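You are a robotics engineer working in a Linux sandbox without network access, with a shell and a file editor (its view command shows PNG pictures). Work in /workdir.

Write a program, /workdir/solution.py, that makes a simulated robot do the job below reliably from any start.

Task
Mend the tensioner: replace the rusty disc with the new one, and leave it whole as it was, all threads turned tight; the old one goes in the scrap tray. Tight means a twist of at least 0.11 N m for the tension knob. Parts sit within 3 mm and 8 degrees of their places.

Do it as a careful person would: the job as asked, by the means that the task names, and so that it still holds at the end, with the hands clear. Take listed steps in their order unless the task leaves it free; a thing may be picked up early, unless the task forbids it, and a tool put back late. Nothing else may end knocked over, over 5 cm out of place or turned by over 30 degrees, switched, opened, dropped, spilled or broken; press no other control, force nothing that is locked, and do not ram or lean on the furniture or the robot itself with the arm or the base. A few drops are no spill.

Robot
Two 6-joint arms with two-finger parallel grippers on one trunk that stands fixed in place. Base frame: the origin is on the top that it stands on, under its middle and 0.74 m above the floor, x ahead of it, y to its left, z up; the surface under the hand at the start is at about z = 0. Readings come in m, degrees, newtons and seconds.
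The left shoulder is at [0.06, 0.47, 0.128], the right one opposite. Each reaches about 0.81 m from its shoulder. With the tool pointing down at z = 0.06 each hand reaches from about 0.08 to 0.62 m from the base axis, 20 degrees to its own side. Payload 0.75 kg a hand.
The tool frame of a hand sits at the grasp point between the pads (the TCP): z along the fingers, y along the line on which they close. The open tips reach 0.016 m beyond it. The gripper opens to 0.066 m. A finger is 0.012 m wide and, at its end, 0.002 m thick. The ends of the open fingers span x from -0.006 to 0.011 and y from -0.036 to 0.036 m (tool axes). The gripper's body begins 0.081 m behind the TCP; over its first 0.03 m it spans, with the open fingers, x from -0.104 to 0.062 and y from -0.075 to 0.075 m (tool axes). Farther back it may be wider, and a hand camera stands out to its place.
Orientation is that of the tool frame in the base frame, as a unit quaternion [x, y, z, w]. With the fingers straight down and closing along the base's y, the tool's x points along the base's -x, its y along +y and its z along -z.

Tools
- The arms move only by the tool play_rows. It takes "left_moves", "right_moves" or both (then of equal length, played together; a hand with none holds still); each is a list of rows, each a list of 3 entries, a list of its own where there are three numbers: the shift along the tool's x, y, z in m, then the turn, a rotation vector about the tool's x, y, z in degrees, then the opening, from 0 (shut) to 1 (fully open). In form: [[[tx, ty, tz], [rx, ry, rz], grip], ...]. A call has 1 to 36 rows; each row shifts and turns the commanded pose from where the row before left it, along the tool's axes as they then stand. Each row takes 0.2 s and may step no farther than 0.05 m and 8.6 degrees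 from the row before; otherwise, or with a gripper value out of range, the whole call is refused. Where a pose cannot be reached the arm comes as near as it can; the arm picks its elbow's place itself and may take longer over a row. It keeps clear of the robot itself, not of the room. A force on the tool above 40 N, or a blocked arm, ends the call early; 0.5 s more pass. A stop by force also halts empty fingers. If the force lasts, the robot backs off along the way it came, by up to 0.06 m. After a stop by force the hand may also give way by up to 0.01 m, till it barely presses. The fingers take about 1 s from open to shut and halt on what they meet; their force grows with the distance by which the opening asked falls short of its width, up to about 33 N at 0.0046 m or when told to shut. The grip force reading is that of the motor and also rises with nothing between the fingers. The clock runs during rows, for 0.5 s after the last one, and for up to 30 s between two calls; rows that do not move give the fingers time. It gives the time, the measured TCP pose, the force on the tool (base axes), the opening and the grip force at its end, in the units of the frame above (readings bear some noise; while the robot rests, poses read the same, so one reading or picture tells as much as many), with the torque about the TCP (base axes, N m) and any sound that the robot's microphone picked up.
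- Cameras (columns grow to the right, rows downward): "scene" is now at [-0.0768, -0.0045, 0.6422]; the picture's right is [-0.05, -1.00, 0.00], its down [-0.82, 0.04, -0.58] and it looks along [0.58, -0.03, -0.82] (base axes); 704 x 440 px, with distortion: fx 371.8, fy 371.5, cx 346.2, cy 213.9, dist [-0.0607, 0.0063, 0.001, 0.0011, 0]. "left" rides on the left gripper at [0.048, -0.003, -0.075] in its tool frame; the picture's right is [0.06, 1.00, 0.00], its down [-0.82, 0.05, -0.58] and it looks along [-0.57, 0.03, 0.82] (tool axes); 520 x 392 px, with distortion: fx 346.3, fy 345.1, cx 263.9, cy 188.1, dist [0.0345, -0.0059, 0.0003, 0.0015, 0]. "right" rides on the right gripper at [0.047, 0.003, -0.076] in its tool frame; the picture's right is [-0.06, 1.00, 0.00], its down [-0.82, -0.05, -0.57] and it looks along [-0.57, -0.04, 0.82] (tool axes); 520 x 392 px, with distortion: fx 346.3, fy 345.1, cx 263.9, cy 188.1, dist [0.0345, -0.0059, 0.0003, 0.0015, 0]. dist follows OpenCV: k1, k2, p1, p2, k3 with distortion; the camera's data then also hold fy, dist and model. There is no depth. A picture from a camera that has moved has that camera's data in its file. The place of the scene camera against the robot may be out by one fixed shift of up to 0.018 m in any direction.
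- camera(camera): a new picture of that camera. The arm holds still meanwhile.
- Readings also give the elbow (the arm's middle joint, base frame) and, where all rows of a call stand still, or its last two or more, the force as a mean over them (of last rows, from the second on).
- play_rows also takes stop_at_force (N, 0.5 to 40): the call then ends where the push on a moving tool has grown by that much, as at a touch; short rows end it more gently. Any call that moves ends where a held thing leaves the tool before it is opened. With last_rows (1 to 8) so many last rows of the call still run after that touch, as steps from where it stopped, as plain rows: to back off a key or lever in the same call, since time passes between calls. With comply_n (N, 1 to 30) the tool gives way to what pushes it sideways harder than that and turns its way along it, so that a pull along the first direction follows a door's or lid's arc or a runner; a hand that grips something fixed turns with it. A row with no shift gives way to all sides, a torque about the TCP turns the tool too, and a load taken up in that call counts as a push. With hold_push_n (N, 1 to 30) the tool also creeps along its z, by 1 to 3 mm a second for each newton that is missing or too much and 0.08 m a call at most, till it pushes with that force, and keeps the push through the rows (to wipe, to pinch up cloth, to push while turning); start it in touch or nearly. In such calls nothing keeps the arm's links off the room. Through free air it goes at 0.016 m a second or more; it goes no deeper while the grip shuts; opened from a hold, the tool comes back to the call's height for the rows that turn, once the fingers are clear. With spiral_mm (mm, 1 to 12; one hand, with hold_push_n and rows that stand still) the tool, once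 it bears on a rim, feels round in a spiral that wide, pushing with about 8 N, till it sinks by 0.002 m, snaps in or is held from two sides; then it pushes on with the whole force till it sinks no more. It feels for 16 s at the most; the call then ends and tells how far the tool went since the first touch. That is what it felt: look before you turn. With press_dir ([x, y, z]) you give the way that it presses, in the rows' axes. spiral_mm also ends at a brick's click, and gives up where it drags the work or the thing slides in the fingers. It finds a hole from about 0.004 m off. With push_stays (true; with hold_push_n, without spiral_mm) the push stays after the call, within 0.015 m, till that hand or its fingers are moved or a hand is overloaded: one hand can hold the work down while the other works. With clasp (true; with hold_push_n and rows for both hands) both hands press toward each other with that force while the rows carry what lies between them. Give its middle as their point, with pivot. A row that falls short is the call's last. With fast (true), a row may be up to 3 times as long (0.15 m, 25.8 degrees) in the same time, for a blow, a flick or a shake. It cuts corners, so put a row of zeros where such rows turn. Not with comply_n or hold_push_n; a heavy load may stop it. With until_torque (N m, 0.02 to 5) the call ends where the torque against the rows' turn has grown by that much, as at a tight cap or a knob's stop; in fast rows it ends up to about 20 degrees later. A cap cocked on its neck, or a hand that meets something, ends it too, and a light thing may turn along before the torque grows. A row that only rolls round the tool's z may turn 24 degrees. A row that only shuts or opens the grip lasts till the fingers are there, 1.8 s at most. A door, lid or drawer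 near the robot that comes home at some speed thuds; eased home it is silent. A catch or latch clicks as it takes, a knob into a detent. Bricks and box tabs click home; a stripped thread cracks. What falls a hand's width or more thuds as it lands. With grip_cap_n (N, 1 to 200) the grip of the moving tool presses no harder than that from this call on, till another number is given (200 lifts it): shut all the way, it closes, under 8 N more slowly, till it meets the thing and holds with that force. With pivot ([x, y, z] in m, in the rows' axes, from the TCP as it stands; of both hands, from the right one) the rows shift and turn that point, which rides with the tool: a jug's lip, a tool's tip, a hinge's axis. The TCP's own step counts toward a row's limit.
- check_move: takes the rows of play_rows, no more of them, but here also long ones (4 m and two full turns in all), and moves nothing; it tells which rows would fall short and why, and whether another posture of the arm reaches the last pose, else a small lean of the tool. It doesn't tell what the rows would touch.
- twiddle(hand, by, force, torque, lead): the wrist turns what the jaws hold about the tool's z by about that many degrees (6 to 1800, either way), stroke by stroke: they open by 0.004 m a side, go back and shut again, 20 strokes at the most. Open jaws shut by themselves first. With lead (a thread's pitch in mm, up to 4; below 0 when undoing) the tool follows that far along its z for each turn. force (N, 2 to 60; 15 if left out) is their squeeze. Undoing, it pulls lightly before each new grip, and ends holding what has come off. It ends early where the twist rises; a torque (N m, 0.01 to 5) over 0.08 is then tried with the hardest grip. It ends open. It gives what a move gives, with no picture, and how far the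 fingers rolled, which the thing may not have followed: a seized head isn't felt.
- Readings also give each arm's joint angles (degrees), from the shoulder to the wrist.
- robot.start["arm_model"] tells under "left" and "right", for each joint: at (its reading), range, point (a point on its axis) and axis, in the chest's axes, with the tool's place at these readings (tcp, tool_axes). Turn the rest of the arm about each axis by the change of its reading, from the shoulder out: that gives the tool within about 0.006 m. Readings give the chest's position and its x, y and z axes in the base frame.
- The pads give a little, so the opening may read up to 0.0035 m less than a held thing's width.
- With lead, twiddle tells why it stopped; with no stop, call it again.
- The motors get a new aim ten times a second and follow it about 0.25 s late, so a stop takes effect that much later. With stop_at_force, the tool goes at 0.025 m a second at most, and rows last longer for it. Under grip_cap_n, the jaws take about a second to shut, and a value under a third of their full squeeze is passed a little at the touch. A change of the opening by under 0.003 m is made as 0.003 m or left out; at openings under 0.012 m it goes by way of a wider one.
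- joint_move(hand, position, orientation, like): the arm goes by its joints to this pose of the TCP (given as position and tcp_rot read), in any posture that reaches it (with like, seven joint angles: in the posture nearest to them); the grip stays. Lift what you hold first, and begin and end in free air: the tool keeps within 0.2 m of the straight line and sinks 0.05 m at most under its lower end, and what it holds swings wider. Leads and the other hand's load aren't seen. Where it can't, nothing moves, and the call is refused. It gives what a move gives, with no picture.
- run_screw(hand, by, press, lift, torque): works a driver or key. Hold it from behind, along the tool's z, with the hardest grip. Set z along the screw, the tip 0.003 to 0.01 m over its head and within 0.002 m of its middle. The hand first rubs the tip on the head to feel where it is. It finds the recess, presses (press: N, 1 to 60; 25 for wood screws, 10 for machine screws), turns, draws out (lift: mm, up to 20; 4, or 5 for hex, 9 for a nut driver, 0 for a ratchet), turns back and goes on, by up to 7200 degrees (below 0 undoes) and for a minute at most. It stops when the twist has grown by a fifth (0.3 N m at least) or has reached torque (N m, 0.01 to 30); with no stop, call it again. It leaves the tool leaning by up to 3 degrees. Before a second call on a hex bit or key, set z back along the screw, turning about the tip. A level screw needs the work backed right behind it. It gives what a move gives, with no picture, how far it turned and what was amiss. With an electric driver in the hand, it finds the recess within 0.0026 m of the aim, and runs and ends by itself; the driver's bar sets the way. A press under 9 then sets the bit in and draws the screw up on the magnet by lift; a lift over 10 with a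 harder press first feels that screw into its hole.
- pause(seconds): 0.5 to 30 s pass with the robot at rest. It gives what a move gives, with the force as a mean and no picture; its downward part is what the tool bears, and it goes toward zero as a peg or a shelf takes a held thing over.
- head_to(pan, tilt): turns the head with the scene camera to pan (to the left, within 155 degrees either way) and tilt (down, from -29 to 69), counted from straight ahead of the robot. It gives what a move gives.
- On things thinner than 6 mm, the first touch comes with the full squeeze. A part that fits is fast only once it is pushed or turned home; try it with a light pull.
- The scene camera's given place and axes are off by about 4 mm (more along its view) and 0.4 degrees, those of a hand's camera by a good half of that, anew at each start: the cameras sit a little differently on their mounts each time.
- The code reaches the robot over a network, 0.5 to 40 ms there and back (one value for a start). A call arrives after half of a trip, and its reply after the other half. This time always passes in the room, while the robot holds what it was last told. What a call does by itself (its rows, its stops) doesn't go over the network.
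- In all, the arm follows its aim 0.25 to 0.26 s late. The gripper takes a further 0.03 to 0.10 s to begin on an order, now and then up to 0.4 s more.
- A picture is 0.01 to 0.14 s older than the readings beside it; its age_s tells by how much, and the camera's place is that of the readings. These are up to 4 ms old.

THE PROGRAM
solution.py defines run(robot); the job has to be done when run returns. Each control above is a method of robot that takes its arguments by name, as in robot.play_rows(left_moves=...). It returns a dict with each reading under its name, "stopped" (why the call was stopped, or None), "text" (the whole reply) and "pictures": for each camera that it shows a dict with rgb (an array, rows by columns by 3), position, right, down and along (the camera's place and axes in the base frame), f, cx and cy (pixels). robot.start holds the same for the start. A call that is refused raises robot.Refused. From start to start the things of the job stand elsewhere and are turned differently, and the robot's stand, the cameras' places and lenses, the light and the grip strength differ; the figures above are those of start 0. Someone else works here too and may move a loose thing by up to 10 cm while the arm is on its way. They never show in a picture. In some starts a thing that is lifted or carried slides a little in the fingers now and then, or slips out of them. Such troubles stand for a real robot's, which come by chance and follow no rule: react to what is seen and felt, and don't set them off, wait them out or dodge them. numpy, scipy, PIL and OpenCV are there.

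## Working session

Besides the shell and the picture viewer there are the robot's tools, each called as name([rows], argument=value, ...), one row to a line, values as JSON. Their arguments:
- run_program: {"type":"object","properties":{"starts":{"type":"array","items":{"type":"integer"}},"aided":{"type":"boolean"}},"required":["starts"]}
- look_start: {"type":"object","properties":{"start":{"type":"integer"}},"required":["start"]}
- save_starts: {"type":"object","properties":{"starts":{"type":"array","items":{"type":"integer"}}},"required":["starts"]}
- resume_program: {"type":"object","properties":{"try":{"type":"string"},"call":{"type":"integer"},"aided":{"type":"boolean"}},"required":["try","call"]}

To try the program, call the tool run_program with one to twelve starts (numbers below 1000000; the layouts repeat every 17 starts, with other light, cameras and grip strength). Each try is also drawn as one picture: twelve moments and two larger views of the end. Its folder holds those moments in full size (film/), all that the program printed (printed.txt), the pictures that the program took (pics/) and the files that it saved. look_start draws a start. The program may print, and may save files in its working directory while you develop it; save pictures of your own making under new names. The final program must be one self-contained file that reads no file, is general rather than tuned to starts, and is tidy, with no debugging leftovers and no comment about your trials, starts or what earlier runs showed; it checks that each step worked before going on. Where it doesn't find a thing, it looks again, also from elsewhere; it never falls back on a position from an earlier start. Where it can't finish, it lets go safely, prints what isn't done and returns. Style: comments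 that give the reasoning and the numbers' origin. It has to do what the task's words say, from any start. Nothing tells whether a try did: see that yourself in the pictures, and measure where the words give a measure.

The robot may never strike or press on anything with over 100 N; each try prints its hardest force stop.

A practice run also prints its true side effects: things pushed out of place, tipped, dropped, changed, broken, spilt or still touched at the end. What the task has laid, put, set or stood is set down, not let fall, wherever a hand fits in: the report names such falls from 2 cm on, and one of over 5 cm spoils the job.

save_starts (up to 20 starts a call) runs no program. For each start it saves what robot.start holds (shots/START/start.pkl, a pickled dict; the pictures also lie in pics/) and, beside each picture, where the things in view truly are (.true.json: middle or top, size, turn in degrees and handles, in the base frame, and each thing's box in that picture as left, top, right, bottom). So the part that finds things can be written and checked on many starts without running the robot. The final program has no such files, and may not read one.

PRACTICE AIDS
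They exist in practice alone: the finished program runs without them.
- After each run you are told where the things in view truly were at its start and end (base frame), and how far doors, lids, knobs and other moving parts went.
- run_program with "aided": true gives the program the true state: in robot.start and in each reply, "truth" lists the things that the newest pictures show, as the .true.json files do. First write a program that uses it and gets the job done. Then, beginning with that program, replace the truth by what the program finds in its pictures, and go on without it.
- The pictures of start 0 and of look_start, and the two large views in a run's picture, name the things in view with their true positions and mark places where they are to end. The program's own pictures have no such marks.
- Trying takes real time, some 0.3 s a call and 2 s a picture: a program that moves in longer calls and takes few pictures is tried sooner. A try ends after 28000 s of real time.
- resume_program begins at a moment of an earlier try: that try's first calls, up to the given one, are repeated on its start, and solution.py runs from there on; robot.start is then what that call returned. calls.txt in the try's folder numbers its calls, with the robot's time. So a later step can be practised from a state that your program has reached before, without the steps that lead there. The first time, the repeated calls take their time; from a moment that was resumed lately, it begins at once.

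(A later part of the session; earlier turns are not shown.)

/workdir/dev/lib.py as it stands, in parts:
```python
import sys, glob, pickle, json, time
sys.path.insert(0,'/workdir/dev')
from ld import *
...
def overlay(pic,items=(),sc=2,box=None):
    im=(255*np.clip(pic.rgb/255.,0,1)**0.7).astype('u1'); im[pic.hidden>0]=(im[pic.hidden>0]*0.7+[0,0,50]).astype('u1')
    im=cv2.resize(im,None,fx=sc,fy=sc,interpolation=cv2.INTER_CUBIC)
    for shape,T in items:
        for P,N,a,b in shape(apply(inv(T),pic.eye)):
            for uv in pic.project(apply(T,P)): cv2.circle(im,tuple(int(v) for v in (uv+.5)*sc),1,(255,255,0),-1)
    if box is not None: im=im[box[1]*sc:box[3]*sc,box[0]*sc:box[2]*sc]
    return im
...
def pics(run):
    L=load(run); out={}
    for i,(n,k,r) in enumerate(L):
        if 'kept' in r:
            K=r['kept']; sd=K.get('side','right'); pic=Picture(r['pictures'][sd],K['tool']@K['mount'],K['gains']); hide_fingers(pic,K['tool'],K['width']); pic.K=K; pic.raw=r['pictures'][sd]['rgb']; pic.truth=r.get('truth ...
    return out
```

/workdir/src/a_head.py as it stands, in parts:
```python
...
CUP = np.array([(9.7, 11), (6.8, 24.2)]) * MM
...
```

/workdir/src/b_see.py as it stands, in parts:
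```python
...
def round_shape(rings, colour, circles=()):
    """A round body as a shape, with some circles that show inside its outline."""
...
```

run_program(starts=[601,602,603,606,612,613,614,615,616,617,618,619], aided=true)

```text
start 601: the program ran to its end; ended at 433 s after 277 calls; force stops 0; side effects: none; picture: runs/025_start601/film.png
truly, at the start (base frame, m): tensioner deck middle [0.265, -0.04, 0.051], turned -90.0 degrees; disc middle [0.265, 0.05, 0.053], turned -90.0 degrees; disc middle [0.265, 0.05, 0.057], turned -90.0 degrees; spring cup middle [0.265, 0.05, 0.062], turned -90.0 degrees; tension spring middle [0.265, 0.05, 0.071], turned -90.0 degrees; disc middle [0.265, -0.01, 0.053], turned -90.0 degrees; disc middle [0.265, -0.01, 0.057], turned -90.0 degrees; spring cup middle [0.265, -0.01, 0.062], turned -90.0 degrees; disc middle [0.265, -0.07, 0.053], turned -90.0 degrees; new disc middle [0.213, -0.182, 0.021], turned 89.0 degrees; spring cup middle [0.265, -0.07, 0.062], turned -90.0 degrees; tension spring middle [0.265, -0.07, 0.071], turned -90.0 degrees; disc middle [0.265, -0.13, 0.053], turned -90.0 degrees; disc middle [0.265, -0.13, 0.057], turned -90.0 degrees; spring cup middle [0.265, -0.13, 0.062], turned -90.0 degrees; tension knob middle [0.265, 0.05, 0.09], turned -90.0 degrees
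truly, at the end (base frame, m): tensioner deck middle [0.265, -0.04, 0.051], turned -90.0 degrees; disc middle [0.266, 0.05, 0.053], turned -90.0 degrees; disc middle [0.266, 0.05, 0.057], turned -90.0 degrees; spring cup middle [0.266, 0.05, 0.062], turned -90.0 degrees; disc middle [0.265, -0.01, 0.053], turned -90.0 degrees; disc middle [0.265, -0.01, 0.057], turned -90.0 degrees; spring cup middle [0.265, -0.01, 0.062], turned -90.0 degrees; disc middle [0.265, -0.07, 0.053], turned -90.0 degrees; new disc middle [0.265, -0.069, 0.057], turned 35.0 degrees; spring cup middle [0.265, -0.069, 0.062], turned -148.0 degrees; disc middle [0.265, -0.13, 0.053], turned -90.0 degrees; disc middle [0.265, -0.13, 0.057], turned -90.0 degrees; spring cup middle [0.265, -0.13, 0.062], turned -90.0 degrees; tension knob middle [0.266, 0.05, 0.09], turned -90.0 degrees; tension knob middle [0.265, -0.01, 0.09], turned -90.0 degrees; tension knob middle [0.265, -0.07, 0.09], turned -178.0 degrees
Done.
calls 278 real 1171

start 602: the program ran to its end; ended at 450 s after 295 calls; force stops 0; side effects: none; picture: runs/025_start602/film.png
truly, at the start (base frame, m): tensioner deck middle [0.274, -0.092, 0.055], turned -86.0 degrees; disc middle [0.269, -0.002, 0.058], turned -86.0 degrees; disc middle [0.269, -0.002, 0.062], turned -86.0 degrees; spring cup middle [0.27, -0.002, 0.067], turned -86.0 degrees; tension spring middle [0.271, -0.002, 0.075], turned -86.0 degrees; disc middle [0.273, -0.062, 0.058], turned -86.0 degrees; disc middle [0.273, -0.062, 0.062], turned -86.0 degrees; spring cup middle [0.274, -0.062, 0.067], turned -86.0 degrees; tension spring middle [0.275, -0.062, 0.075], turned -86.0 degrees; disc middle [0.277, -0.122,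 0.058], turned -86.0 degrees; new disc middle [0.235, -0.222, 0.023], turned 87.0 degrees; spring cup middle [0.278, -0.122, 0.067], turned -86.0 degrees; disc middle [0.28, -0.182, 0.058], turned -86.0 degrees; disc middle [0.281, -0.182, 0.062], turned -86.0 degrees; spring cup middle [0.282, -0.182, 0.067], turned -86.0 degrees; tension knob middle [0.274, -0.002, 0.095], turned -86.0 degrees
truly, at the end (base frame, m): tensioner deck middle [0.281, -0.068, 0.051], turned -82.0 degrees; disc middle [0.267, 0.021, 0.053], turned -81.0 degrees; disc middle [0.267, 0.021, 0.057], turned -81.0 degrees; spring cup middle [0.267, 0.021, 0.062], turned -81.0 degrees; disc middle [0.276, -0.039, 0.053], turned -81.0 degrees; disc middle [0.276, -0.039, 0.057], turned -82.0 degrees; spring cup middle [0.276, -0.038, 0.062], turned -81.0 degrees; disc middle [0.285, -0.098, 0.053], turned -82.0 degrees; new disc middle [0.285, -0.098, 0.057], turned 81.0 degrees; spring cup middle [0.285, -0.097, 0.062], turned -57.0 degrees; disc middle [0.294, -0.157, 0.053], turned -82.0 degrees; disc middle [0.294, -0.157, 0.057], turned -82.0 degrees; spring cup middle [0.294, -0.157, 0.062], turned -82.0 degrees; tension knob middle [0.267, 0.021, 0.09], turned -81.0 degrees; tension knob middle [0.276, -0.038, 0.09], turned -81.0 degrees; tension knob middle [0.285, -0.098, 0.09], turned -147.0 degrees
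Done.
calls 296 real 1220

start 603: the program ran to its end; ended at 467 s after 282 calls; force stops 0; side effects: none; picture: runs/025_start603/film.png
truly, at the start (base frame, m): tensioner deck middle [0.315, -0.041, 0.059], turned -90.0 degrees; disc middle [0.315, 0.048, 0.068], turned -90.0 degrees; disc middle [0.315, 0.048, 0.072], turned -90.0 degrees; spring cup middle [0.315, 0.048, 0.078], turned -90.0 degrees; tension spring middle [0.315, 0.047, 0.086], turned -90.0 degrees; disc middle [0.315, -0.011, 0.064], turned -90.0 degrees; disc middle [0.315, -0.011, 0.068], turned -90.0 degrees; spring cup middle [0.315, -0.012, 0.073], turned -90.0 degrees; tension spring middle [0.315, -0.012, 0.082], turned -90.0 degrees; disc middle [0.315, -0.071, 0.059], turned -90.0 degrees; new disc middle [0.276, -0.289, 0.021], turned 90.0 degrees; spring cup middle [0.315, -0.072, 0.069], turned -90.0 degrees; tension spring middle [0.315, -0.072, 0.077], turned -90.0 degrees; disc middle [0.315, -0.13, 0.055], turned -90.0 degrees; disc middle [0.315, -0.131, 0.059], turned -90.0 degrees; spring cup middle [0.315, -0.131, 0.064], turned -90.0 degrees
truly, at the end (base frame, m): tensioner deck middle [0.318, -0.041, 0.059], turned -91.0 degrees; disc middle [0.32, 0.049, 0.072], turned -91.0 degrees; spring cup middle [0.32, 0.048, 0.078], turned -91.0 degrees; disc middle [0.319, -0.011, 0.068], turned -92.0 degrees; spring cup middle [0.319, -0.011, 0.073], turned -92.0 degrees; new disc middle [0.317, -0.071, 0.063], turned 89.0 degrees; spring cup middle [0.318, -0.071, 0.069], turned -91.0 degrees; disc middle [0.316, -0.13, 0.059], turned -91.0 degrees; spring cup middle [0.316, -0.131, 0.064], turned -91.0 degrees; tension knob middle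 [0.32, 0.046, 0.106], turned -91.0 degrees; tension knob middle [0.319, -0.014, 0.101], turned -91.0 degrees; tension knob middle [0.317, -0.073, 0.096], turned -165.0 degrees; tension knob middle [0.316, -0.133, 0.092], turned -91.0 degrees; rusty disc middle [0.311, 0.141, 0.015], turned -31.0 degrees; scrap tray top [0.308, 0.131, 0.013], turned -90.0 degrees; yellow t-shirt middle [0.459, 0.465, 0.036], its own corners (two of the hem, then the upper outer ends) [[0.455, 0.544, 0.005], [0.463, 0.472, 0.005], [0.361, 0.416, 0.005], [0.536, 0.52, 0.005]], the middle of its top edge [0.436, 0.381, 0.009], 21% lying open
Done.
calls 283 real 1235

start 606: the program ran to its end; ended at 442 s after 282 calls; force stops 0; side effects: none; picture: runs/025_start606/film.png
truly, at the start (base frame, m): tensioner deck middle [0.215, -0.04, 0.051], turned -90.0 degrees; disc middle [0.215, 0.05, 0.057], turned -90.0 degrees; spring cup middle [0.215, 0.05, 0.062], turned -90.0 degrees; disc middle [0.215, -0.01, 0.057], turned -90.0 degrees; spring cup middle [0.215, -0.01, 0.062], turned -90.0 degrees; new disc middle [0.161, -0.261, 0.021], turned 90.0 degrees; spring cup middle [0.215, -0.07, 0.062], turned -90.0 degrees; disc middle [0.215, -0.13, 0.057], turned -90.0 degrees; spring cup middle [0.215, -0.13, 0.062], turned -90.0 degrees; tension knob middle [0.215, 0.05, 0.09], turned -90.0 degrees; tension knob middle [0.215, -0.01, 0.09], turned -90.0 degrees; tension knob middle [0.215, -0.07, 0.09], turned -90.0 degrees; tension knob middle [0.215, -0.13, 0.09], turned -90.0 degrees; rusty disc middle [0.215, -0.07, 0.057], turned -90.0 degrees; scrap tray top [0.188, 0.159, 0.013], turned -90.0 degrees; yellow t-shirt middle [0.359, 0.465, 0.036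], its own corners (two of the hem, then the upper outer ends) [[0.355, 0.544, 0.005], [0.363, 0.472, 0.005], [0.261, 0.416, 0.005], [0.436, 0.52, 0.005]], the middle of its top edge [0.336, 0.381, 0.009], 21% lying open
truly, at the end (base frame, m): tensioner deck middle [0.215, -0.041, 0.051], turned -90.0 degrees; disc middle [0.215, 0.049, 0.053], turned -90.0 degrees; disc middle [0.215, 0.049, 0.057], turned -90.0 degrees; spring cup middle [0.215, 0.049, 0.062], turned -90.0 degrees; disc middle [0.215, -0.011, 0.057], turned -90.0 degrees; spring cup middle [0.215, -0.011, 0.062], turned -90.0 degrees; new disc middle [0.215, -0.071, 0.057], turned 91.0 degrees; spring cup middle [0.215, -0.072, 0.062], turned -90.0 degrees; disc middle [0.214, -0.131, 0.057], turned -90.0 degrees; spring cup middle [0.214, -0.131, 0.062], turned -90.0 degrees; tension knob middle [0.215, 0.049, 0.09], turned -90.0 degrees; tension knob middle [0.215, -0.011, 0.09], turned -90.0 degrees; tension knob middle [0.214, -0.071, 0.09], turned 69.0 degrees; tension knob middle [0.214, -0.131, 0.09], turned -90.0 degrees; rusty disc middle [0.189, 0.159, 0.015], turned -108.0 degrees; scrap tray top [0.188, 0.159, 0.013], turned -90.0 degrees
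Done.
calls 283 real 1139

start 612: the program ran to its end; ended at 454 s after 288 calls; force stops 0; side effects: none; picture: runs/025_start612/film.png
truly, at the start (base frame, m): tensioner deck middle [0.315, -0.04, 0.051], turned -90.0 degrees; disc middle [0.315, 0.05, 0.053], turned -90.0 degrees; disc middle [0.315, 0.05, 0.057], turned -90.0 degrees; spring cup middle [0.315, 0.05, 0.062], turned -90.0 degrees; disc middle [0.315, -0.01, 0.053], turned -90.0 degrees; disc middle [0.315, -0.01, 0.057], turned -90.0 degrees; spring cup middle [0.315, -0.01, 0.062], turned -90.0 degrees; tension spring middle [0.315, -0.01, 0.071], turned -90.0 degrees; disc middle [0.315, -0.07, 0.053], turned -90.0 degrees; new disc middle [0.256, -0.211, 0.021], turned 89.0 degrees; spring cup middle [0.315, -0.07, 0.062], turned -90.0 degrees; tension spring middle [0.315, -0.07, 0.071], turned -90.0 degrees; disc middle [0.315, -0.13, 0.053], turned -90.0 degrees; disc middle [0.315, -0.13, 0.057], turned -90.0 degrees; spring cup middle [0.315, -0.13, 0.062], turned -90.0 degrees; tension spring middle [0.315, -0.13, 0.071], turned -90.0 degrees
truly, at the end (base frame, m): tensioner deck middle [0.316, -0.039, 0.051], turned -90.0 degrees; disc middle [0.316, 0.051, 0.053], turned -90.0 degrees; disc middle [0.316, 0.051, 0.057], turned -90.0 degrees; spring cup middle [0.316, 0.051, 0.062], turned -90.0 degrees; disc middle [0.316, -0.009, 0.053], turned -90.0 degrees; disc middle [0.316, -0.009, 0.057], turned -90.0 degrees; spring cup middle [0.316, -0.009, 0.062], turned -90.0 degrees; disc middle [0.316, -0.07, 0.053], turned -89.0 degrees; new disc middle [0.316, -0.069, 0.057], turned 88.0 degrees; spring cup middle [0.316, -0.069, 0.062],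 turned -87.0 degrees; disc middle [0.316, -0.129, 0.053], turned -90.0 degrees; disc middle [0.316, -0.129, 0.057], turned -90.0 degrees; spring cup middle [0.316, -0.129, 0.062], turned -90.0 degrees; tension knob middle [0.316, 0.051, 0.09], turned -90.0 degrees; tension knob middle [0.316, -0.009, 0.09], turned -90.0 degrees; tension knob middle [0.316, -0.069, 0.09], turned -173.0 degrees
Done.
calls 289 real 1208

start 613: the program ran to its end; ended at 455 s after 307 calls; force stops 0; side effects: none; picture: runs/025_start613/film.png
truly, at the start (base frame, m): tensioner deck middle [0.265, -0.09, 0.051], turned -90.0 degrees; disc middle [0.265, 0.0, 0.053], turned -90.0 degrees; disc middle [0.265, 0.0, 0.057], turned -90.0 degrees; spring cup middle [0.265, 0.0, 0.062], turned -90.0 degrees; disc middle [0.265, -0.06, 0.053], turned -90.0 degrees; disc middle [0.265, -0.06, 0.057], turned -90.0 degrees; spring cup middle [0.265, -0.06, 0.062], turned -90.0 degrees; disc middle [0.265, -0.12, 0.053], turned -90.0 degrees; new disc middle [0.227, -0.264, 0.021], turned 93.0 degrees; spring cup middle [0.265, -0.12, 0.062], turned -90.0 degrees; disc middle [0.265, -0.18, 0.053], turned -90.0 degrees; disc middle [0.265, -0.18, 0.057], turned -90.0 degrees; spring cup middle [0.265, -0.18, 0.062], turned -90.0 degrees; tension knob middle [0.265, 0.0, 0.09], turned -90.0 degrees; tension knob middle [0.265, -0.06, 0.09], turned -90.0 degrees; tension knob middle [0.265, -0.12, 0.09], turned -90.0 degrees
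truly, at the end (base frame, m): tensioner deck middle [0.263, -0.093, 0.051], turned -91.0 degrees; disc middle [0.265, -0.003, 0.053], turned -91.0 degrees; disc middle [0.265, -0.003, 0.057], turned -91.0 degrees; spring cup middle [0.265, -0.003, 0.062], turned -91.0 degrees; disc middle [0.264, -0.063, 0.053], turned -91.0 degrees; disc middle [0.264, -0.063, 0.057], turned -91.0 degrees; spring cup middle [0.264, -0.063, 0.062], turned -91.0 degrees; disc middle [0.263, -0.122, 0.053], turned -88.0 degrees; new disc middle [0.262, -0.122, 0.057], turned 68.0 degrees; spring cup middle [0.263, -0.123, 0.062], turned -91.0 degrees; disc middle [0.261, -0.182, 0.053], turned -91.0 degrees; disc middle [0.261, -0.182, 0.057], turned -91.0 degrees; spring cup middle [0.261, -0.182, 0.062], turned -91.0 degrees; tension knob middle [0.265, -0.003, 0.09], turned -91.0 degrees; tension knob middle [0.264, -0.063, 0.09], turned -91.0 degrees; tension knob middle [0.262, -0.122, 0.09], turned -152.0 degrees
Done.
calls 308 real 1189

start 614: the program ran to its end; ended at 418 s after 271 calls; force stops 0; side effects: none; picture: runs/025_start614/film.png
truly, at the start (base frame, m): tensioner deck middle [0.265, -0.09, 0.051], turned -90.0 degrees; disc middle [0.265, 0.0, 0.053], turned -90.0 degrees; disc middle [0.265, 0.0, 0.057], turned -90.0 degrees; spring cup middle [0.265, 0.0, 0.062], turned -90.0 degrees; disc middle [0.265, -0.06, 0.053], turned -90.0 degrees; disc middle [0.265, -0.06, 0.057], turned -90.0 degrees; spring cup middle [0.265, -0.06, 0.062], turned -90.0 degrees; disc middle [0.265, -0.12, 0.053], turned -90.0 degrees; new disc middle [0.217, -0.256, 0.021], turned 89.0 degrees; spring cup middle [0.265, -0.12, 0.062],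 turned -90.0 degrees; disc middle [0.265, -0.18, 0.053], turned -90.0 degrees; disc middle [0.265, -0.18, 0.057], turned -90.0 degrees; spring cup middle [0.265, -0.18, 0.062], turned -90.0 degrees; tension spring middle [0.265, -0.18, 0.071], turned -90.0 degrees; tension knob middle [0.265, 0.0, 0.09], turned -90.0 degrees; tension knob middle [0.265, -0.06, 0.09], turned -90.0 degrees
truly, at the end (base frame, m): tensioner deck middle [0.264, -0.093, 0.051], turned -91.0 degrees; disc middle [0.265, -0.003, 0.053], turned -91.0 degrees; disc middle [0.265, -0.003, 0.057], turned -91.0 degrees; spring cup middle [0.265, -0.003, 0.062], turned -91.0 degrees; disc middle [0.264, -0.063, 0.053], turned -91.0 degrees; disc middle [0.264, -0.063, 0.057], turned -91.0 degrees; spring cup middle [0.264, -0.063, 0.062], turned -91.0 degrees; disc middle [0.263, -0.123, 0.053], turned -90.0 degrees; new disc middle [0.263, -0.124, 0.057], turned 31.0 degrees; spring cup middle [0.263, -0.123, 0.062], turned -91.0 degrees; disc middle [0.262, -0.183, 0.053], turned -91.0 degrees; disc middle [0.262, -0.183, 0.057], turned -91.0 degrees; spring cup middle [0.262, -0.183, 0.062], turned -91.0 degrees; tension spring middle [0.262, -0.183, 0.071], turned -91.0 degrees; tension knob middle [0.265, -0.003, 0.09], turned -91.0 degrees; tension knob middle [0.264, -0.063, 0.09], turned -91.0 degrees
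Done.
calls 272 real 1182

start 615: the program ran to its end; ended at 474 s after 301 calls; force stops 0; side effects: none; picture: runs/025_start615/film.png
truly, at the start (base frame, m): tensioner deck middle [0.315, -0.04, 0.051], turned -90.0 degrees; disc middle [0.315, 0.05, 0.053], turned -90.0 degrees; disc middle [0.315, 0.05, 0.057], turned -90.0 degrees; spring cup middle [0.315, 0.05, 0.062], turned -90.0 degrees; tension spring middle [0.315, 0.05, 0.071], turned -90.0 degrees; disc middle [0.315, -0.01, 0.053], turned -90.0 degrees; disc middle [0.315, -0.01, 0.057], turned -90.0 degrees; spring cup middle [0.315, -0.01, 0.062], turned -90.0 degrees; tension spring middle [0.315, -0.01, 0.071], turned -90.0 degrees; disc middle [0.315, -0.07, 0.053], turned -90.0 degrees; new disc middle [0.257, -0.28, 0.021], turned 90.0 degrees; spring cup middle [0.315, -0.07, 0.062], turned -90.0 degrees; tension spring middle [0.315, -0.07, 0.071], turned -90.0 degrees; disc middle [0.315, -0.13, 0.053], turned -90.0 degrees; disc middle [0.315, -0.13, 0.057], turned -90.0 degrees; spring cup middle [0.315, -0.13, 0.062], turned -90.0 degrees
truly, at the end (base frame, m): tensioner deck middle [0.315, -0.04, 0.051], turned -90.0 degrees; disc middle [0.315, 0.05, 0.053], turned -90.0 degrees; disc middle [0.315, 0.05, 0.057], turned -90.0 degrees; spring cup middle [0.315, 0.05, 0.062], turned -90.0 degrees; disc middle [0.315, -0.01, 0.053], turned -90.0 degrees; disc middle [0.315, -0.01, 0.057], turned -90.0 degrees; spring cup middle [0.315, -0.01, 0.062], turned -90.0 degrees; disc middle [0.315, -0.07, 0.053], turned -90.0 degrees; new disc middle [0.315, -0.07, 0.057], turned 89.0 degrees; spring cup middle [0.315, -0.071, 0.062], turned -91.0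 degrees; disc middle [0.315, -0.13, 0.053], turned -90.0 degrees; disc middle [0.315, -0.13, 0.057], turned -90.0 degrees; spring cup middle [0.315, -0.13, 0.062], turned -90.0 degrees; tension knob middle [0.315, 0.05, 0.09], turned -90.0 degrees; tension knob middle [0.315, -0.01, 0.09], turned -90.0 degrees; tension knob middle [0.315, -0.07, 0.09], turned -145.0 degrees
Done.
calls 302 real 1262

start 616: the program ran to its end; ended at 432 s after 274 calls; force stops 0; side effects: none; picture: runs/025_start616/film.png
truly, at the start (base frame, m): tensioner deck middle [0.215, -0.04, 0.051], turned -90.0 degrees; disc middle [0.215, 0.05, 0.057], turned -90.0 degrees; spring cup middle [0.215, 0.05, 0.062], turned -90.0 degrees; disc middle [0.215, -0.01, 0.057], turned -90.0 degrees; spring cup middle [0.215, -0.01, 0.062], turned -90.0 degrees; disc middle [0.215, -0.07, 0.053], turned -90.0 degrees; new disc middle [0.176, -0.23, 0.021], turned 90.0 degrees; spring cup middle [0.215, -0.07, 0.062], turned -90.0 degrees; disc middle [0.215, -0.13, 0.053], turned -90.0 degrees; disc middle [0.215, -0.13, 0.057], turned -90.0 degrees; spring cup middle [0.215, -0.13, 0.062], turned -90.0 degrees; tension knob middle [0.215, 0.05, 0.09], turned -90.0 degrees; tension knob middle [0.215, -0.01, 0.09], turned -90.0 degrees; tension knob middle [0.215, -0.07, 0.09], turned -90.0 degrees; tension knob middle [0.215, -0.13, 0.09], turned -90.0 degrees; rusty disc middle [0.215, -0.07, 0.057], turned -90.0 degrees
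truly, at the end (base frame, m): tensioner deck middle [0.215, -0.04, 0.051], turned -90.0 degrees; disc middle [0.215, 0.05, 0.057], turned -90.0 degrees; spring cup middle [0.215, 0.05, 0.062], turned -90.0 degrees; disc middle [0.215, -0.01, 0.057], turned -90.0 degrees; spring cup middle [0.215, -0.01, 0.062], turned -90.0 degrees; disc middle [0.215, -0.07, 0.053], turned -90.0 degrees; new disc middle [0.215, -0.07, 0.057], turned 89.0 degrees; spring cup middle [0.215, -0.07, 0.062], turned -91.0 degrees; disc middle [0.215, -0.13, 0.053], turned -90.0 degrees; disc middle [0.215, -0.13, 0.057], turned -90.0 degrees; spring cup middle [0.215, -0.13, 0.062], turned -90.0 degrees; tension knob middle [0.215, 0.05, 0.09], turned -90.0 degrees; tension knob middle [0.215, -0.01, 0.09], turned -90.0 degrees; tension knob middle [0.215, -0.07, 0.09], turned 174.0 degrees; tension knob middle [0.215, -0.13, 0.09], turned -90.0 degrees; rusty disc middle [0.194, 0.146, 0.015], turned -1.0 degrees
Done.
calls 275 real 1159

start 617: the program ran to its end; ended at 482 s after 313 calls; force stops 0; side effects: none; picture: runs/025_start617/film.png
truly, at the start (base frame, m): tensioner deck middle [0.216, -0.039, 0.061], turned -93.0 degrees; disc middle [0.22, 0.051, 0.07], turned -93.0 degrees; disc middle [0.22, 0.051, 0.074], turned -93.0 degrees; spring cup middle [0.22, 0.05, 0.08], turned -93.0 degrees; disc middle [0.218, -0.01, 0.07], turned -93.0 degrees; spring cup middle [0.218, -0.01, 0.075], turned -93.0 degrees; disc middle [0.215, -0.068, 0.061], turned -92.0 degrees; new disc middle [0.156, -0.253, 0.021], turned 88.0 degrees; spring cup middle [0.215, -0.069, 0.07], turned -92.0 degrees; disc middle [0.212, -0.128, 0.056], turned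 -94.0 degrees; disc middle [0.212, -0.129, 0.06], turned -94.0 degrees; spring cup middle [0.212, -0.129, 0.065], turned -94.0 degrees; tension knob middle [0.222, 0.048, 0.108], turned -93.0 degrees; tension knob middle [0.219, -0.012, 0.103], turned -93.0 degrees; tension knob middle [0.217, -0.072, 0.098], turned -93.0 degrees; tension knob middle [0.214, -0.132, 0.093], turned -93.0 degrees
truly, at the end (base frame, m): tensioner deck middle [0.219, -0.037, 0.061], turned -94.0 degrees; disc middle [0.225, 0.052, 0.07], turned -94.0 degrees; disc middle [0.225, 0.052, 0.074], turned -94.0 degrees; spring cup middle [0.225, 0.051, 0.08], turned -94.0 degrees; disc middle [0.221, -0.008, 0.07], turned -95.0 degrees; spring cup middle [0.222, -0.009, 0.075], turned -95.0 degrees; disc middle [0.217, -0.067, 0.061], turned -91.0 degrees; new disc middle [0.217, -0.068, 0.065], turned 102.0 degrees; spring cup middle [0.218, -0.068, 0.07], turned -63.0 degrees; disc middle [0.213, -0.127, 0.056], turned -95.0 degrees; disc middle [0.213, -0.127, 0.06], turned -95.0 degrees; spring cup middle [0.213, -0.128, 0.066], turned -95.0 degrees; tension knob middle [0.227, 0.049, 0.108], turned -94.0 degrees; tension knob middle [0.223, -0.011, 0.103], turned -94.0 degrees; tension knob middle [0.219, -0.071, 0.098], turned 165.0 degrees; tension knob middle [0.215, -0.13, 0.093], turned -94.0 degrees
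Hitch: the rusty disc slipped.
Done.
calls 314 real 1348

start 618: the program ran to its end; ended at 506 s after 335 calls; force stops 0; side effects: none; picture: runs/025_start618/film.png
truly, at the start (base frame, m): tensioner deck middle [0.265, -0.04, 0.051], turned -90.0 degrees; disc middle [0.265, 0.05, 0.053], turned -90.0 degrees; disc middle [0.265, 0.05, 0.057], turned -90.0 degrees; spring cup middle [0.265, 0.05, 0.062], turned -90.0 degrees; tension spring middle [0.265, 0.05, 0.071], turned -90.0 degrees; disc middle [0.265, -0.01, 0.053], turned -90.0 degrees; disc middle [0.265, -0.01, 0.057], turned -90.0 degrees; spring cup middle [0.265, -0.01, 0.062], turned -90.0 degrees; disc middle [0.265, -0.07, 0.053], turned -90.0 degrees; new disc middle [0.213, -0.182, 0.021], turned 89.0 degrees; spring cup middle [0.265, -0.07, 0.062], turned -90.0 degrees; tension spring middle [0.265, -0.07, 0.071], turned -90.0 degrees; disc middle [0.265, -0.13, 0.053], turned -90.0 degrees; disc middle [0.265, -0.13, 0.057], turned -90.0 degrees; spring cup middle [0.265, -0.13, 0.062], turned -90.0 degrees; tension spring middle [0.265, -0.13, 0.071], turned -90.0 degrees
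truly, at the end (base frame, m): tensioner deck middle [0.266, -0.04, 0.051], turned -90.0 degrees; disc middle [0.265, 0.05, 0.053], turned -90.0 degrees; disc middle [0.265, 0.05, 0.057], turned -90.0 degrees; spring cup middle [0.265, 0.05, 0.062], turned -90.0 degrees; disc middle [0.265, -0.01, 0.053], turned -90.0 degrees; disc middle [0.265, -0.01, 0.057], turned -90.0 degrees; spring cup middle [0.265, -0.01, 0.062], turned -90.0 degrees; disc middle [0.266, -0.07, 0.053], turned -86.0 degrees; new disc middle [0.266, -0.069, 0.057], turned 59.0 degrees; spring cup middle [0.265, -0.07, 0.062], turned -71.0 degrees; disc middle [0.266, -0.13, 0.053], turned -90.0 degrees; disc middle [0.266, -0.13, 0.057], turned -90.0 degrees; spring cup middle [0.266, -0.13, 0.062], turned -90.0 degrees; tension knob middle [0.265, 0.05, 0.09], turned -90.0 degrees; tension knob middle [0.265, -0.01, 0.09], turned -90.0 degrees; tension knob middle [0.266, -0.07, 0.09], turned -163.0 degrees
Hitch: the rusty disc slipped.
Done.
calls 336 real 1344

start 619: the program ran to its end; ended at 425 s after 280 calls; force stops 0; side effects: none; picture: runs/025_start619/film.png
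truly, at the start (base frame, m): tensioner deck middle [0.274, -0.092, 0.055], turned -86.0 degrees; disc middle [0.269, -0.002, 0.058], turned -86.0 degrees; disc middle [0.269, -0.002, 0.062], turned -86.0 degrees; spring cup middle [0.27, -0.002, 0.067], turned -86.0 degrees; tension spring middle [0.271, -0.002, 0.075], turned -86.0 degrees; disc middle [0.273, -0.062, 0.058], turned -86.0 degrees; disc middle [0.273, -0.062, 0.062], turned -86.0 degrees; spring cup middle [0.274, -0.062, 0.067], turned -86.0 degrees; tension spring middle [0.275, -0.062, 0.075], turned -86.0 degrees; disc middle [0.277, -0.122, 0.058], turned -86.0 degrees; new disc middle [0.235, -0.222, 0.023], turned 87.0 degrees; spring cup middle [0.278, -0.122, 0.067], turned -86.0 degrees; tension spring middle [0.279, -0.121, 0.075], turned -86.0 degrees; disc middle [0.28, -0.182, 0.058], turned -86.0 degrees; disc middle [0.281, -0.182, 0.062], turned -86.0 degrees; spring cup middle [0.282, -0.182, 0.067], turned -86.0 degrees
truly, at the end (base frame, m): tensioner deck middle [0.282, -0.067, 0.051], turned -82.0 degrees; disc middle [0.269, 0.022, 0.053], turned -82.0 degrees; disc middle [0.269, 0.022, 0.057], turned -82.0 degrees; spring cup middle [0.269, 0.022, 0.062], turned -82.0 degrees; disc middle [0.277, -0.037, 0.053], turned -82.0 degrees; disc middle [0.277, -0.037, 0.057], turned -82.0 degrees; spring cup middle [0.277, -0.037, 0.062], turned -82.0 degrees; disc middle [0.286, -0.096, 0.053], turned -82.0 degrees; new disc middle [0.286, -0.096, 0.057], turned 85.0 degrees; spring cup middle [0.286, -0.097, 0.062], turned -83.0 degrees; tension spring middle [0.286, -0.096, 0.071], turned -83.0 degrees; disc middle [0.294, -0.156, 0.053], turned -82.0 degrees; disc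 middle [0.294, -0.156, 0.057], turned -82.0 degrees; spring cup middle [0.294, -0.156, 0.062], turned -82.0 degrees; tension spring middle [0.294, -0.156, 0.071], turned -82.0 degrees; tension knob middle [0.269, 0.022, 0.09], turned -82.0 degrees
Done.
calls 281 real 1159
```

```bash
cd /workdir && cp -r src old/src_v6 && for f in runs/025_start*/dbg.txt; do echo "== $f"; grep -h "probe\|HITCH\|pressed\|!!" $f | grep -v "stopped.*torque\|until" | cut -c1-150; done | head -190
```

```text
== runs/025_start601/dbg.txt
148   probe new disc 0 3.2703 [0.19 0.36 3.32] [-1.8 -3.8 -1. ]
149   pressed 7.9854 [2.3 3.1 0.8]
172   probe spring cup 0 5.3552 [ 0.37 -0.08  5.4 ] [ 0.3 -1.4 -1.3]
173   pressed 7.4964 [2.4 4.9 0.7]
202   probe knob 0 4.4798 [ 0.22 -0.21  4.49] [ 0.5  1.9 -1.2]
== runs/025_start602/dbg.txt
170   probe new disc 0 3.9683 [0.3  0.14 4.01] [-0.6 -0.5 -1.5]
171   pressed 9.3947 [2.1 3.4 0.3]
197   probe spring cup 0 4.3945 [0.34 0.07 4.45] [ 0.4 -0.4  0. ]
198   pressed 7.6425 [2.6 3.3 0.8]
220   probe knob 0 -0.5946 [-0.73 -0.76 -0.59] [-1.9 -2.6  2.7]
225   probe knob 1 3.9312 [ 0.45 -0.39  3.94] [ 0.4 -0.1  0.4]
== runs/025_start603/dbg.txt
160   probe new disc 0 2.7943 [0.23 0.01 2.83] [-1.8 -1.2 -0.4]
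161   pressed 7.9402 [3.5 5.4 0.2]
185   probe spring cup 0 4.0385 [-0.16 -0.18  4.08] [-1.2 -1.8 -1.7]
186   pressed 9.6002 [3.1 5.  0.6]
209   probe knob 0 3.8572 [ 0.65 -0.57  3.84] [ 0.2  0.3 -0.5]
== runs/025_start606/dbg.txt
151   probe new disc 0 4.0017 [-0.13  0.16  4.02] [-0.5  0.2 -0.8]
152   pressed 6.8222 [ 2.   3.7 -0.3]
180   probe spring cup 0 3.033 [-0.54 -0.47  3.04] [0.4 1.6 0.8]
181   pressed 8.8401 [ 2.   4.3 -0.4]
207   probe knob 0 3.5132 [ 0.6  -0.06  3.52] [-0.7 -2.  -0.4]
208   pressed 3.5231 [-0.1  1.9  4.3]
214   probe knob 1 3.8541 [ 0.19 -0.55  3.86] [-0.2 -1.4 -3.2]
== runs/025_start612/dbg.txt
149   probe new disc 0 4.5833 [0.56 0.08 4.62] [-1.3 -1.9 -0.5]
150   pressed 10.4156 [ 3.1  4.4 -0.2]
180   probe spring cup 0 4.7455 [-0.55 -0.62  4.76] [-1.8 -2.6 -1.3]
181   pressed 8.8559 [2.9 4.2 0.4]
210   probe knob 0 0.9418 [-0.68 -0.92  0.95] [-1.6 -2.1  1.7]
214   probe knob 1 2.6338 [-0.31  0.28  2.64] [0.5 0.1 0.2]
215   pressed 5.242 [0.9 1.4 2.4]
== runs/025_start613/dbg.txt
166   probe new disc 0 0.036 [-0.54 -1.36  0.06] [-2.3 -3.4 -0.2]
176   probe new disc 1 5.0097 [-0.76 -0.49  5.06] [-1.4  0.3 -0.3]
177   pressed 9.0512 [1.3 3.6 0.8]
205   probe spring cup 0 4.4781 [-0.3   0.17  4.5 ] [-1.2 -2.1 -0.9]
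206   pressed 8.499 [2.7 3.7 0.7]
236   probe knob 0 4.0063 [0.29 0.1  4.02] [-1.9 -4.3  0.7]
== runs/025_start614/dbg.txt
144   probe new disc 0 5.2361 [ 0.4  -0.12  5.29] [-0.9 -1.  -1.2]
145   pressed 11.97 [1.9 3.2 0.1]
175   probe spring cup 0 4.2371 [ 0.12 -0.1   4.26] [0.2 1.1 0.4]
176   pressed 9.1519 [2.2 3.4 0.3]
203   probe knob 0 -0.615 [-1.22 -0.09 -0.61] [-0.8  0.2  7.2]
207   probe knob 1 3.9174 [ 0.14 -0.66  3.92] [-0.5  0.5  2.4]
== runs/025_start615/dbg.txt
150   probe new disc 0 1.0608 [-0.35  0.44  1.08] [-0.6 -0.6  0.3]
155   probe new disc 1 1.0219 [-0.58  0.45  1.04] [-1.3 -2.4  0. ]
166   probe new disc 2 0.2665 [-0.39 -0.83  0.28] [-1.2 -1.6  1. ]
176   probe new disc 3 0.0922 [-1.07 -0.66  0.1 ] [-1.  -1.2 -0.1]
185   probe new disc 4 5.7077 [-0.23 -0.15  5.74] [-1.9 -1.9 -1.4]
212   probe spring cup 0 5.0602 [-0.28  0.37  5.09] [ 0.5  0.3 -0.3]
213   pressed 8.7889 [2.6 4.4 0.1]
235   probe knob 0 3.8199 [0.6  0.21 3.82] [ 0.2 -2.1 -1.6]
== runs/025_start616/dbg.txt
146   probe new disc 0 4.7992 [ 0.39 -0.3   4.83] [ 0.3  0.3 -0.6]
147   pressed 10.9229 [ 1.7  3.9 -0.3]
173   probe spring cup 0 5.3774 [ 0.58 -0.26  5.4 ] [0.5 0.6 0. ]
174   pressed 9.002 [1.3 4.6 0.2]
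204   probe knob 0 4.8335 [-0.14 -0.26  4.83] [0.5 2.5 2.2]
== runs/025_start617/dbg.txt
91 !! play_rows 150.4 ['stopped in row 6 (right hand): the held thing left the tool; the commanded pose is now the measured one']
91 HITCH the rusty disc slipped
183   probe new disc 0 5.0119 [1.1  0.06 5.03] [ 0.1 -0.6  0. ]
184   pressed 10.5056 [ 1.7  4.1 -0.4]
206   probe spring cup 0 3.2154 [-0.21  0.04  3.28] [-1.2 -1.6 -0.8]
207   pressed 7.5519 [1.  4.2 1. ]
233   probe knob 0 -0.6088 [-0.59  0.14 -0.57] [-1.2 -2.4 -0.6]
239   probe knob 1 3.7727 [ 0.62 -0.44  3.72] [ 0.4 -0.8 -1.1]
== runs/025_start618/dbg.txt
102 !! play_rows 164.0 ['stopped in row 4 (right hand): the held thing left the tool; the commanded pose is now the measured one']
102 HITCH the rusty disc slipped
166   probe new disc 0 3.8021 [0.29 0.56 3.84] [-1.2 -1.4 -0.8]
167   pressed 7.6287 [ 1.1  3.6 -0.9]
190   probe spring cup 0 -1.1531 [-0.66 -0.28 -1.13] [-0.2 -0.4  4.6]
196   probe spring cup 1 -0.5153 [ 0.13 -0.35 -0.49] [-0.3 -1.5  1.8]
207   probe spring cup 2 0.5278 [0.76 0.25 0.54] [-1.1 -2.7 -0.8]
211   probe spring cup 3 -2.9466 [ 0.19  0.07 -2.94] [-1.2 -4.2 -0.8]
216   probe spring cup 4 -3.0306 [-0.35 -0.39 -3.03] [-0.8 -1.6  5.8]
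225   probe spring cup 5 -2.4485 [-0.94 -0.6  -2.44] [-0.1 -1.4  2.9]
234   probe spring cup 6 4.2086 [ 1.31 -0.82  4.29] [ 0.7  0.6 -1.8]
235   pressed 6.4976 [1.6 5.4 0.6]
264   probe knob 0 -0.854 [-0.14 -0.67 -0.85] [-0.7 -0.8  1.6]
269   probe knob 1 3.6524 [0.58 0.25 3.65] [-0.2  1.3  4.8]
== runs/025_start619/dbg.txt
156   probe new disc 0 5.4963 [ 0.42 -0.25  5.53] [-0.4 -2.  -1.1]
157   pressed 11.5194 [2.4 3.4 0.3]
180   probe spring cup 0 2.8615 [-0.04 -0.8   2.9 ] [-0.1 -1.6 -0.3]
181   pressed 8.2855 [2.4 3.5 0.3]
207   probe knob 0 4.4222 [ 0.62 -0.09  4.43] [-1.5 -1.8 -4.4]
```

```bash
cd /workdir && for f in runs/025_start*/dbg.txt; do echo "== $f $(grep -c 'lower disc' $f)"; grep -h "in hand" $f | awk '{$2="";$3="";print}' | sed 's/  */ /g' | grep -v " tip -\?0.0 " | cut -c1-100; grep "twist" $f | tail -3 | awk '{printf "%s ",$0}' | sed 's/  */ /g' | cut -c1-200; echo; grep "knob height\|seated\|in tray" $f | tr '\n' ';' | sed 's/  */ /g'; echo; done
```

```text
== runs/025_start601/dbg.txt 1
138 [ 4.44 0. 14.86] [ 4.94 -0.02 14.81] tip -0.0197 61 0.68
140 [ 4.94 -0.02 14.81] [ 5.18 -0.02 14.31] tip 0.3613 66 0.73
270 twist 89.0861 [-0.06 0.05 0.18] [-1.3 -0.4 0.8] 0.0246 271 twist 91.2816 [-0.14 0.03 0.21] [ 0. 0.5 -0.3] 0.0246 272 twist 93.6361 [-0.13 -0.05 0.26] [ 0. 1.5 -0.4] 0.0246 

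11 knob height 72.9819 34;125 in tray 1.0 1.0;154 seated new disc 37.8114 38.0;178 seated spring cup 36.4092 36.0;276 knob height 73.4821 29;
== runs/025_start602/dbg.txt 1
160 [ 3.15 0. 14.15] [ 3.73 0. 14.15] tip 0.2982 81 0.89
162 [ 3.73 0. 14.15] [ 3.78 0. 14.11] tip 0.2469 63 0.69
288 twist 21.7438 [-0.05 -0.13 0.18] [-1. 0. -5.5] 0.0248 289 twist 24.473 [ 0.09 -0.06 0.21] [-1.3 -0.6 -5.2] 0.0248 290 twist 26.8916 [ 0.02 -0.11 0.2 ] [-0.4 0.2 -2.9] 0.0248 

11 knob height 73.2016 33;28 knob height 73.421 35;144 in tray 1.0 1.0;176 seated new disc 37.9109 38.0;202 seated spring cup 36.3563 36.0;294 knob height 73.2987 33;
== runs/025_start603/dbg.txt 2
149 [ 3.03 0. 14.85] [ 3.1 0.01 14.32] tip -0.0705 75 0.83
151 [ 3.1 0.01 14.32] [ 3.18 -0.03 14.16] tip 0.8699 64 0.72
274 twist 30.9465 [0.12 0.05 0.17] [ 0.6 -1.1 -1.8] 0.0249 275 twist 33.4507 [0.06 0.03 0.21] [ 1.6 -1.1 -2.4] 0.0249 276 twist 35.8869 [0.1 0.07 0.2 ] [ 0.5 -1.8 -1.7] 0.0249 

11 knob height 73.0675 34;134 in tray 1.0 1.0;166 seated new disc 38.3156 38.0;190 seated spring cup 36.6998 36.0;280 knob height 73.1707 30;
== runs/025_start606/dbg.txt 1
143 [ 3.9 0. 14.21] [ 4.12 -0.05 14.17] tip 0.439 80 0.89
145 [ 4.12 -0.05 14.17] [ 4.18 -0.07 14.08] tip 0.6262 66 0.73
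276 twist 67.3071 [-0.17 -0.03 0.17] [ 0. -2.9 -0.4] 0.0252 277 twist 69.8948 [-0.2 0.01 0.2 ] [ 0.6 -2.8 -0.7] 0.0252 278 twist 72.6602 [-0.01 -0.01 0.25] [ 1.2 -1.3 -0.6] 0.0252 

11 knob height 73.3886 35;130 in tray 1.0 1.0;157 seated new disc 37.9449 38.0;185 seated spring cup 36.5467 36.0;281 knob height 73.4482 34;
== runs/025_start612/dbg.txt 1
142 [ 3.09 0. 13.63] [ 2.89 0.01 13.89] tip -0.2519 75 0.82
144 [ 2.89 0.01 13.89] [ 2.97 0.02 13.77] tip 0.3203 65 0.71
282 twist 42.3983 [-0.02 0.07 0.17] [ 1.5 2.4 -2.1] 0.0248 283 twist 44.8615 [-0.24 0.04 0.21] [ 0.4 3.9 -1.5] 0.0248 284 twist 47.3776 [-0.06 0.09 0.22] [ 1.2 3.3 -2.5] 0.0248 

11 knob height 73.2011 31;129 in tray 1.0 1.0;155 seated new disc 37.8259 38.0;188 seated spring cup 36.451 36.0;287 knob height 73.1119 31;
== runs/025_start613/dbg.txt 2
155 [ 4.16 0. 14.12] [ 4.13 -0.02 14.16] tip -0.6927 81 0.9
157 [ 4.13 -0.02 14.16] [ 4.27 -0.07 13.87] tip 0.0023 63 0.7
168 [ 4.27 -0.07 13.87] [ 4.4 -0.07 13.73] tip 1.6705 65 0.72
300 twist 38.6994 [-0.04 -0.07 0.2 ] [ 1.8 0.7 -6.3] 0.0258 301 twist 41.4158 [ 0.05 -0.03 0.18] [ 1.1 0.3 -7.1] 0.0258 302 twist 43.7014 [ 0.06 -0.04 0.24] [ 1.7 0.3 -6.2] 0.0258 

11 knob height 73.5772 32;139 in tray 1.0 1.0;181 seated new disc 38.3703 38.0;211 seated spring cup 36.5998 36.0;306 knob height 73.7639 31;
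== runs/025_start614/dbg.txt 1
136 [ 3.74 0. 14.49] [ 3.92 -0.01 14.65] tip 0.0948 70 0.78
138 [ 3.92 -0.01 14.65] [ 4.23 0. 14. ] tip 0.9831 61 0.69
264 twist 1.5478 [0.25 0.15 0.19] [ 3.2 3.6 -0.3] 0.0256 265 twist 3.6724 [-0.21 -0.01 0.17] [2.6 3.3 1.2] 0.0256 266 twist 5.7025 [-0.08 -0.24 0.26] [ 1.2 3.6 -0.1] 0.0256 

11 knob height 73.5382 33;123 in tray 1.0 1.0;149 seated new disc 37.5683 38.0;180 seated spring cup 36.7643 36.0;270 knob height 73.5363 36;
== runs/025_start615/dbg.txt 1
144 [ 2.16 0. 14.25] [ 1.98 -0.02 13.98] tip -0.8239 82 0.9
146 [ 1.98 -0.02 13.98] [ 2.02 -0.05 13.9 ] tip -0.719 63 0.69
152 [ 2.02 -0.05 13.9 ] [ 2.05 -0.05 13.87] tip -0.6764 68 0.75
157 [ 2.05 -0.05 13.87] [ 2. -0.05 13.96] tip -0.7895 69 0.76
168 [ 2. -0.05 13.96] [ 2.03 -0.05 13.91] tip -0.7782 69 0.76
178 [ 2.03 -0.05 13.91] [ 2.06 -0.05 13.83] tip -0.7241 67 0.74
294 twist 27.5077 [ 0.07 -0.1 0.18] [ 0.6 -0.6 -9.9] 0.0256 295 twist 30.3705 [ 0.03 -0.06 0.18] [ 1.1 -1.3 -10.1] 0.0256 296 twist 32.3845 [-0.2 -0.04 0.24] [ 1.2 0.2 -2.9] 0.0256 

11 knob height 73.3742 37;128 in tray 1.0 1.0;189 seated new disc 37.8518 38.0;217 seated spring cup 36.9941 36.0;300 knob height 73.2521 36;
== runs/025_start616/dbg.txt 1
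141 [ 1.83 -0. 13.86] [ 2.35 -0.01 13.88] tip -0.6435 75 0.83
143 [ 2.35 -0.01 13.88] [ 2.24 -0.03 14.12] tip -1.148 66 0.73
267 twist 48.6941 [ 0.14 -0.05 0.18] [ 2.3 1.5 -2.5] 0.026 268 twist 51.0041 [ 0.05 -0.07 0.22] [ 0.9 -0.3 -3.5] 0.026 269 twist 53.6043 [-0.13 -0.15 0.17] [ 0.9 0.1 -4.8] 0.026 

11 knob height 73.3868 32;126 in tray 1.0 1.0;153 seated new disc 38.4288 38.0;181 seated spring cup 37.405 36.0;273 knob height 73.7237 35;
== runs/025_start617/dbg.txt 3
176 [ 3.64 -0. 14.89] [ 4.01 -0.01 14.39] tip 0.3853 70 0.78
178 [ 4.01 -0.01 14.39] [ 4.18 -0.01 14.11] tip 1.7617 64 0.72
305 twist 37.373 [-0.14 -0.03 0.18] [-0.8 0.3 -0.5] 0.0248 306 twist 40.0036 [ 0.03 -0.01 0.2 ] [-1.4 -2.4 0.8] 0.0248 307 twist 42.5419 [-0.04 -0.05 0.24] [ 0.2 0.5 -0.1] 0.0248 

11 knob height 73.1084 31;161 in tray 1.0 1.0;188 seated new disc 37.5761 38.0;212 seated spring cup 35.9458 36.0;311 knob height 73.3112 29;
== runs/025_start618/dbg.txt 1
155 [ 3.48 0. 14.52] [ 3.61 -0.01 14.68] tip -0.5465 45 0.5
157 [ 3.61 -0.01 14.68] [ 3.82 -0.05 14.21] tip 0.4801 68 0.76
328 twist 3.7989 [0.25 0.14 0.19] [2.5 3. 1.2] 0.0252 329 twist 5.7369 [-0.1 0.12 0.2 ] [2.5 3.5 3.3] 0.0252 330 twist 8.4664 [-0.25 -0.07 0.2 ] [2.8 5.1 1.5] 0.0252 

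11 knob height 72.9636 35;142 in tray 1.0 1.0;172 seated new disc 37.3312 38.0;239 seated spring cup 33.2834 36.0;334 knob height 73.253 33;
== runs/025_start619/dbg.txt 1
150 [ 3.37 0. 14.35] [ 2.97 -0.02 13.68] tip 0.0775 80 0.89
152 [ 2.97 -0.02 13.68] [ 3.07 -0.05 13.52] tip 0.4359 65 0.72
273 twist 68.1146 [-0.11 0.03 0.18] [ 1.3 2.5 -7.2] 0.0253 274 twist 70.7821 [ 0.19 -0.17 0.19] [ 0.8 1.2 -6.6] 0.0253 275 twist 72.5281 [-0.22 -0.04 0.2 ] [ 2.7 2.8 -3. ] 0.0253 

11 knob height 72.6848 34;26 knob height 73.1388 32;137 in tray 1.0 1.0;161 seated new disc 38.0323 38.0;185 seated spring cup 36.4009 36.0;279 knob height 73.5008 34;
```

```bash
cd /workdir && awk '$1>=173 && $1<=242' runs/025_start618/dbg.txt | grep -v "       move" | cut -c1-140; python - <<'E'
import sys; sys.path.insert(0,'/workdir/dev')
from lib import *
P=pics('025_start618'); ims=[]
for i,p in P.items():
    if 183<=i<=243:
        K=p.K
        items=[(round_shape(CUP,'not mat'),K['tool']@K['in_hand'])] if K['held'] else []
        im=overlay(p,items,2,(160,90,370,310)); t=[x for x in (p.truth or []) if 'cup' in x['name'] and x.get('middle',[0,0,0])[2]>0.07] if p.truth else []
        cv2.putText(im,str(i),(5,20),0,0.7,(255,255,0),2); ims.append(im); print(i,[{k:v for k,v in x.items() if k not in('box',)} for x in t])
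while len(ims)%4: ims.append(ims[0]*0)
from PIL import Image
Image.fromarray(np.vstack([np.hstack(ims[k:k+4]) for k in range(0,len(ims),4)])).save('/tmp/a.png')
E
```

```text
174 === step 6 272.3
174   fetch spring cup right [0.1998, -0.1102, 0.0112] 0.0078 0.0 0.0129
176   seen spring cup 11.0373 [ 0.04  0.87 -0.2 ] 25 0.52
178   seen spring cup 10.9809 [ 0.19 -0.9  -0.06] 21 0.44
180   seen spring cup 10.9335 [-0.16 -0.03 -0.05] 16 0.33
183   grip spring cup 281.1 [-0.81 -0.21 -0.78] w 0.0189 F [ 0.8  0.4 -0.7]
185   in hand [ 4.12  0.   20.13] [ 3.85 -0.02 20.13] tip 0.0 4 0.11
187   deck [ 0.16  0.02 -0.06] [0.   0.   0.27] 76 0.48 [nan  1.  1.]
187   in hand [ 4.12  0.   20.13] [ 4.59  0.04 20.13] tip -0.0 13 0.36
189   aim [ 0.28 -0.21 -0.04]
190   probe spring cup 0 -1.1531 [-0.66 -0.28 -1.13] [-0.2 -0.4  4.6]
192   deck [-0.2   0.14 -0.06] [ 0.    0.   -0.08] 72 0.46 [nan  1.  1.]
192   in hand [ 4.59  0.04 20.13] [ 4.5   0.14 20.14] tip -0.0 12 0.33
195   aim [-0.42  0.22 -0.6 ]
196   probe spring cup 1 -0.5153 [ 0.13 -0.35 -0.49] [-0.3 -1.5  1.8]
198   deck [-0.09 -0.25 -0.07] [0.   0.   0.09] 72 0.48 [nan  1.  1.]
198   in hand [ 4.5   0.14 20.14] [ 4.47  0.21 20.14] tip -0.0 17 0.47
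206   aim [0.21 0.63 0.73]
207   probe spring cup 2 0.5278 [0.76 0.25 0.54] [-1.1 -2.7 -0.8]
209   deck [ 0.05 -0.01 -0.09] [ 0.    0.   -0.12] 66 0.47 [nan  1.  1.]
209   in hand [ 4.47  0.21 20.14] [ 5.57  0.25 20.14] tip -0.0 13 0.36
210   aim [ 0.24 -0.25 -1.15]
211   probe spring cup 3 -2.9466 [ 0.19  0.07 -2.94] [-1.2 -4.2 -0.8]
213   deck [0.11 0.04 0.  ] [0.   0.   0.02] 75 0.47 [nan  1.  1.]
213   in hand [ 5.57  0.25 20.14] [ 5.62  0.27 20.14] tip -0.0 13 0.35
215   aim [-0.31  0.19 -0.64]
216   probe spring cup 4 -3.0306 [-0.35 -0.39 -3.03] [-0.8 -1.6  5.8]
218   deck [ 0.14  0.15 -0.01] [0.   0.   0.01] 67 0.46 [nan 1.  0.9]
218   in hand [ 5.62  0.27 20.14] [ 5.54  0.29 20.14] tip -0.0 14 0.39
224   aim [-0.29  0.27  0.95]
225   probe spring cup 5 -2.4485 [-0.94 -0.6  -2.44] [-0.1 -1.4  2.9]
227   deck [-0.03 -0.21  0.02] [-0.    0.    0.07] 74 0.47 [nan  1.  1.]
227   in hand [ 5.54  0.29 20.14] [ 5.47  0.33 20.14] tip -0.0 15 0.42
233   aim [ 0.46 -0.14 -0.23]
234   probe spring cup 6 4.2086 [ 1.31 -0.82  4.29] [ 0.7  0.6 -1.8]
235   pressed 6.4976 [1.6 5.4 0.6]
239   touch [ 0.85 -0.34 -2.71] F [-0.7  1.8 -0.9]
239   seated spring cup 33.2834 36.0
242   spring 2.3029773
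242 === step 7 363.4
242   fetch knob right [0.3609, -0.1102, 0.009] 0.2652 0.0 0.0136
185 []
187 []
192 []
198 []
209 []
213 []
218 []
227 []
242 []
```

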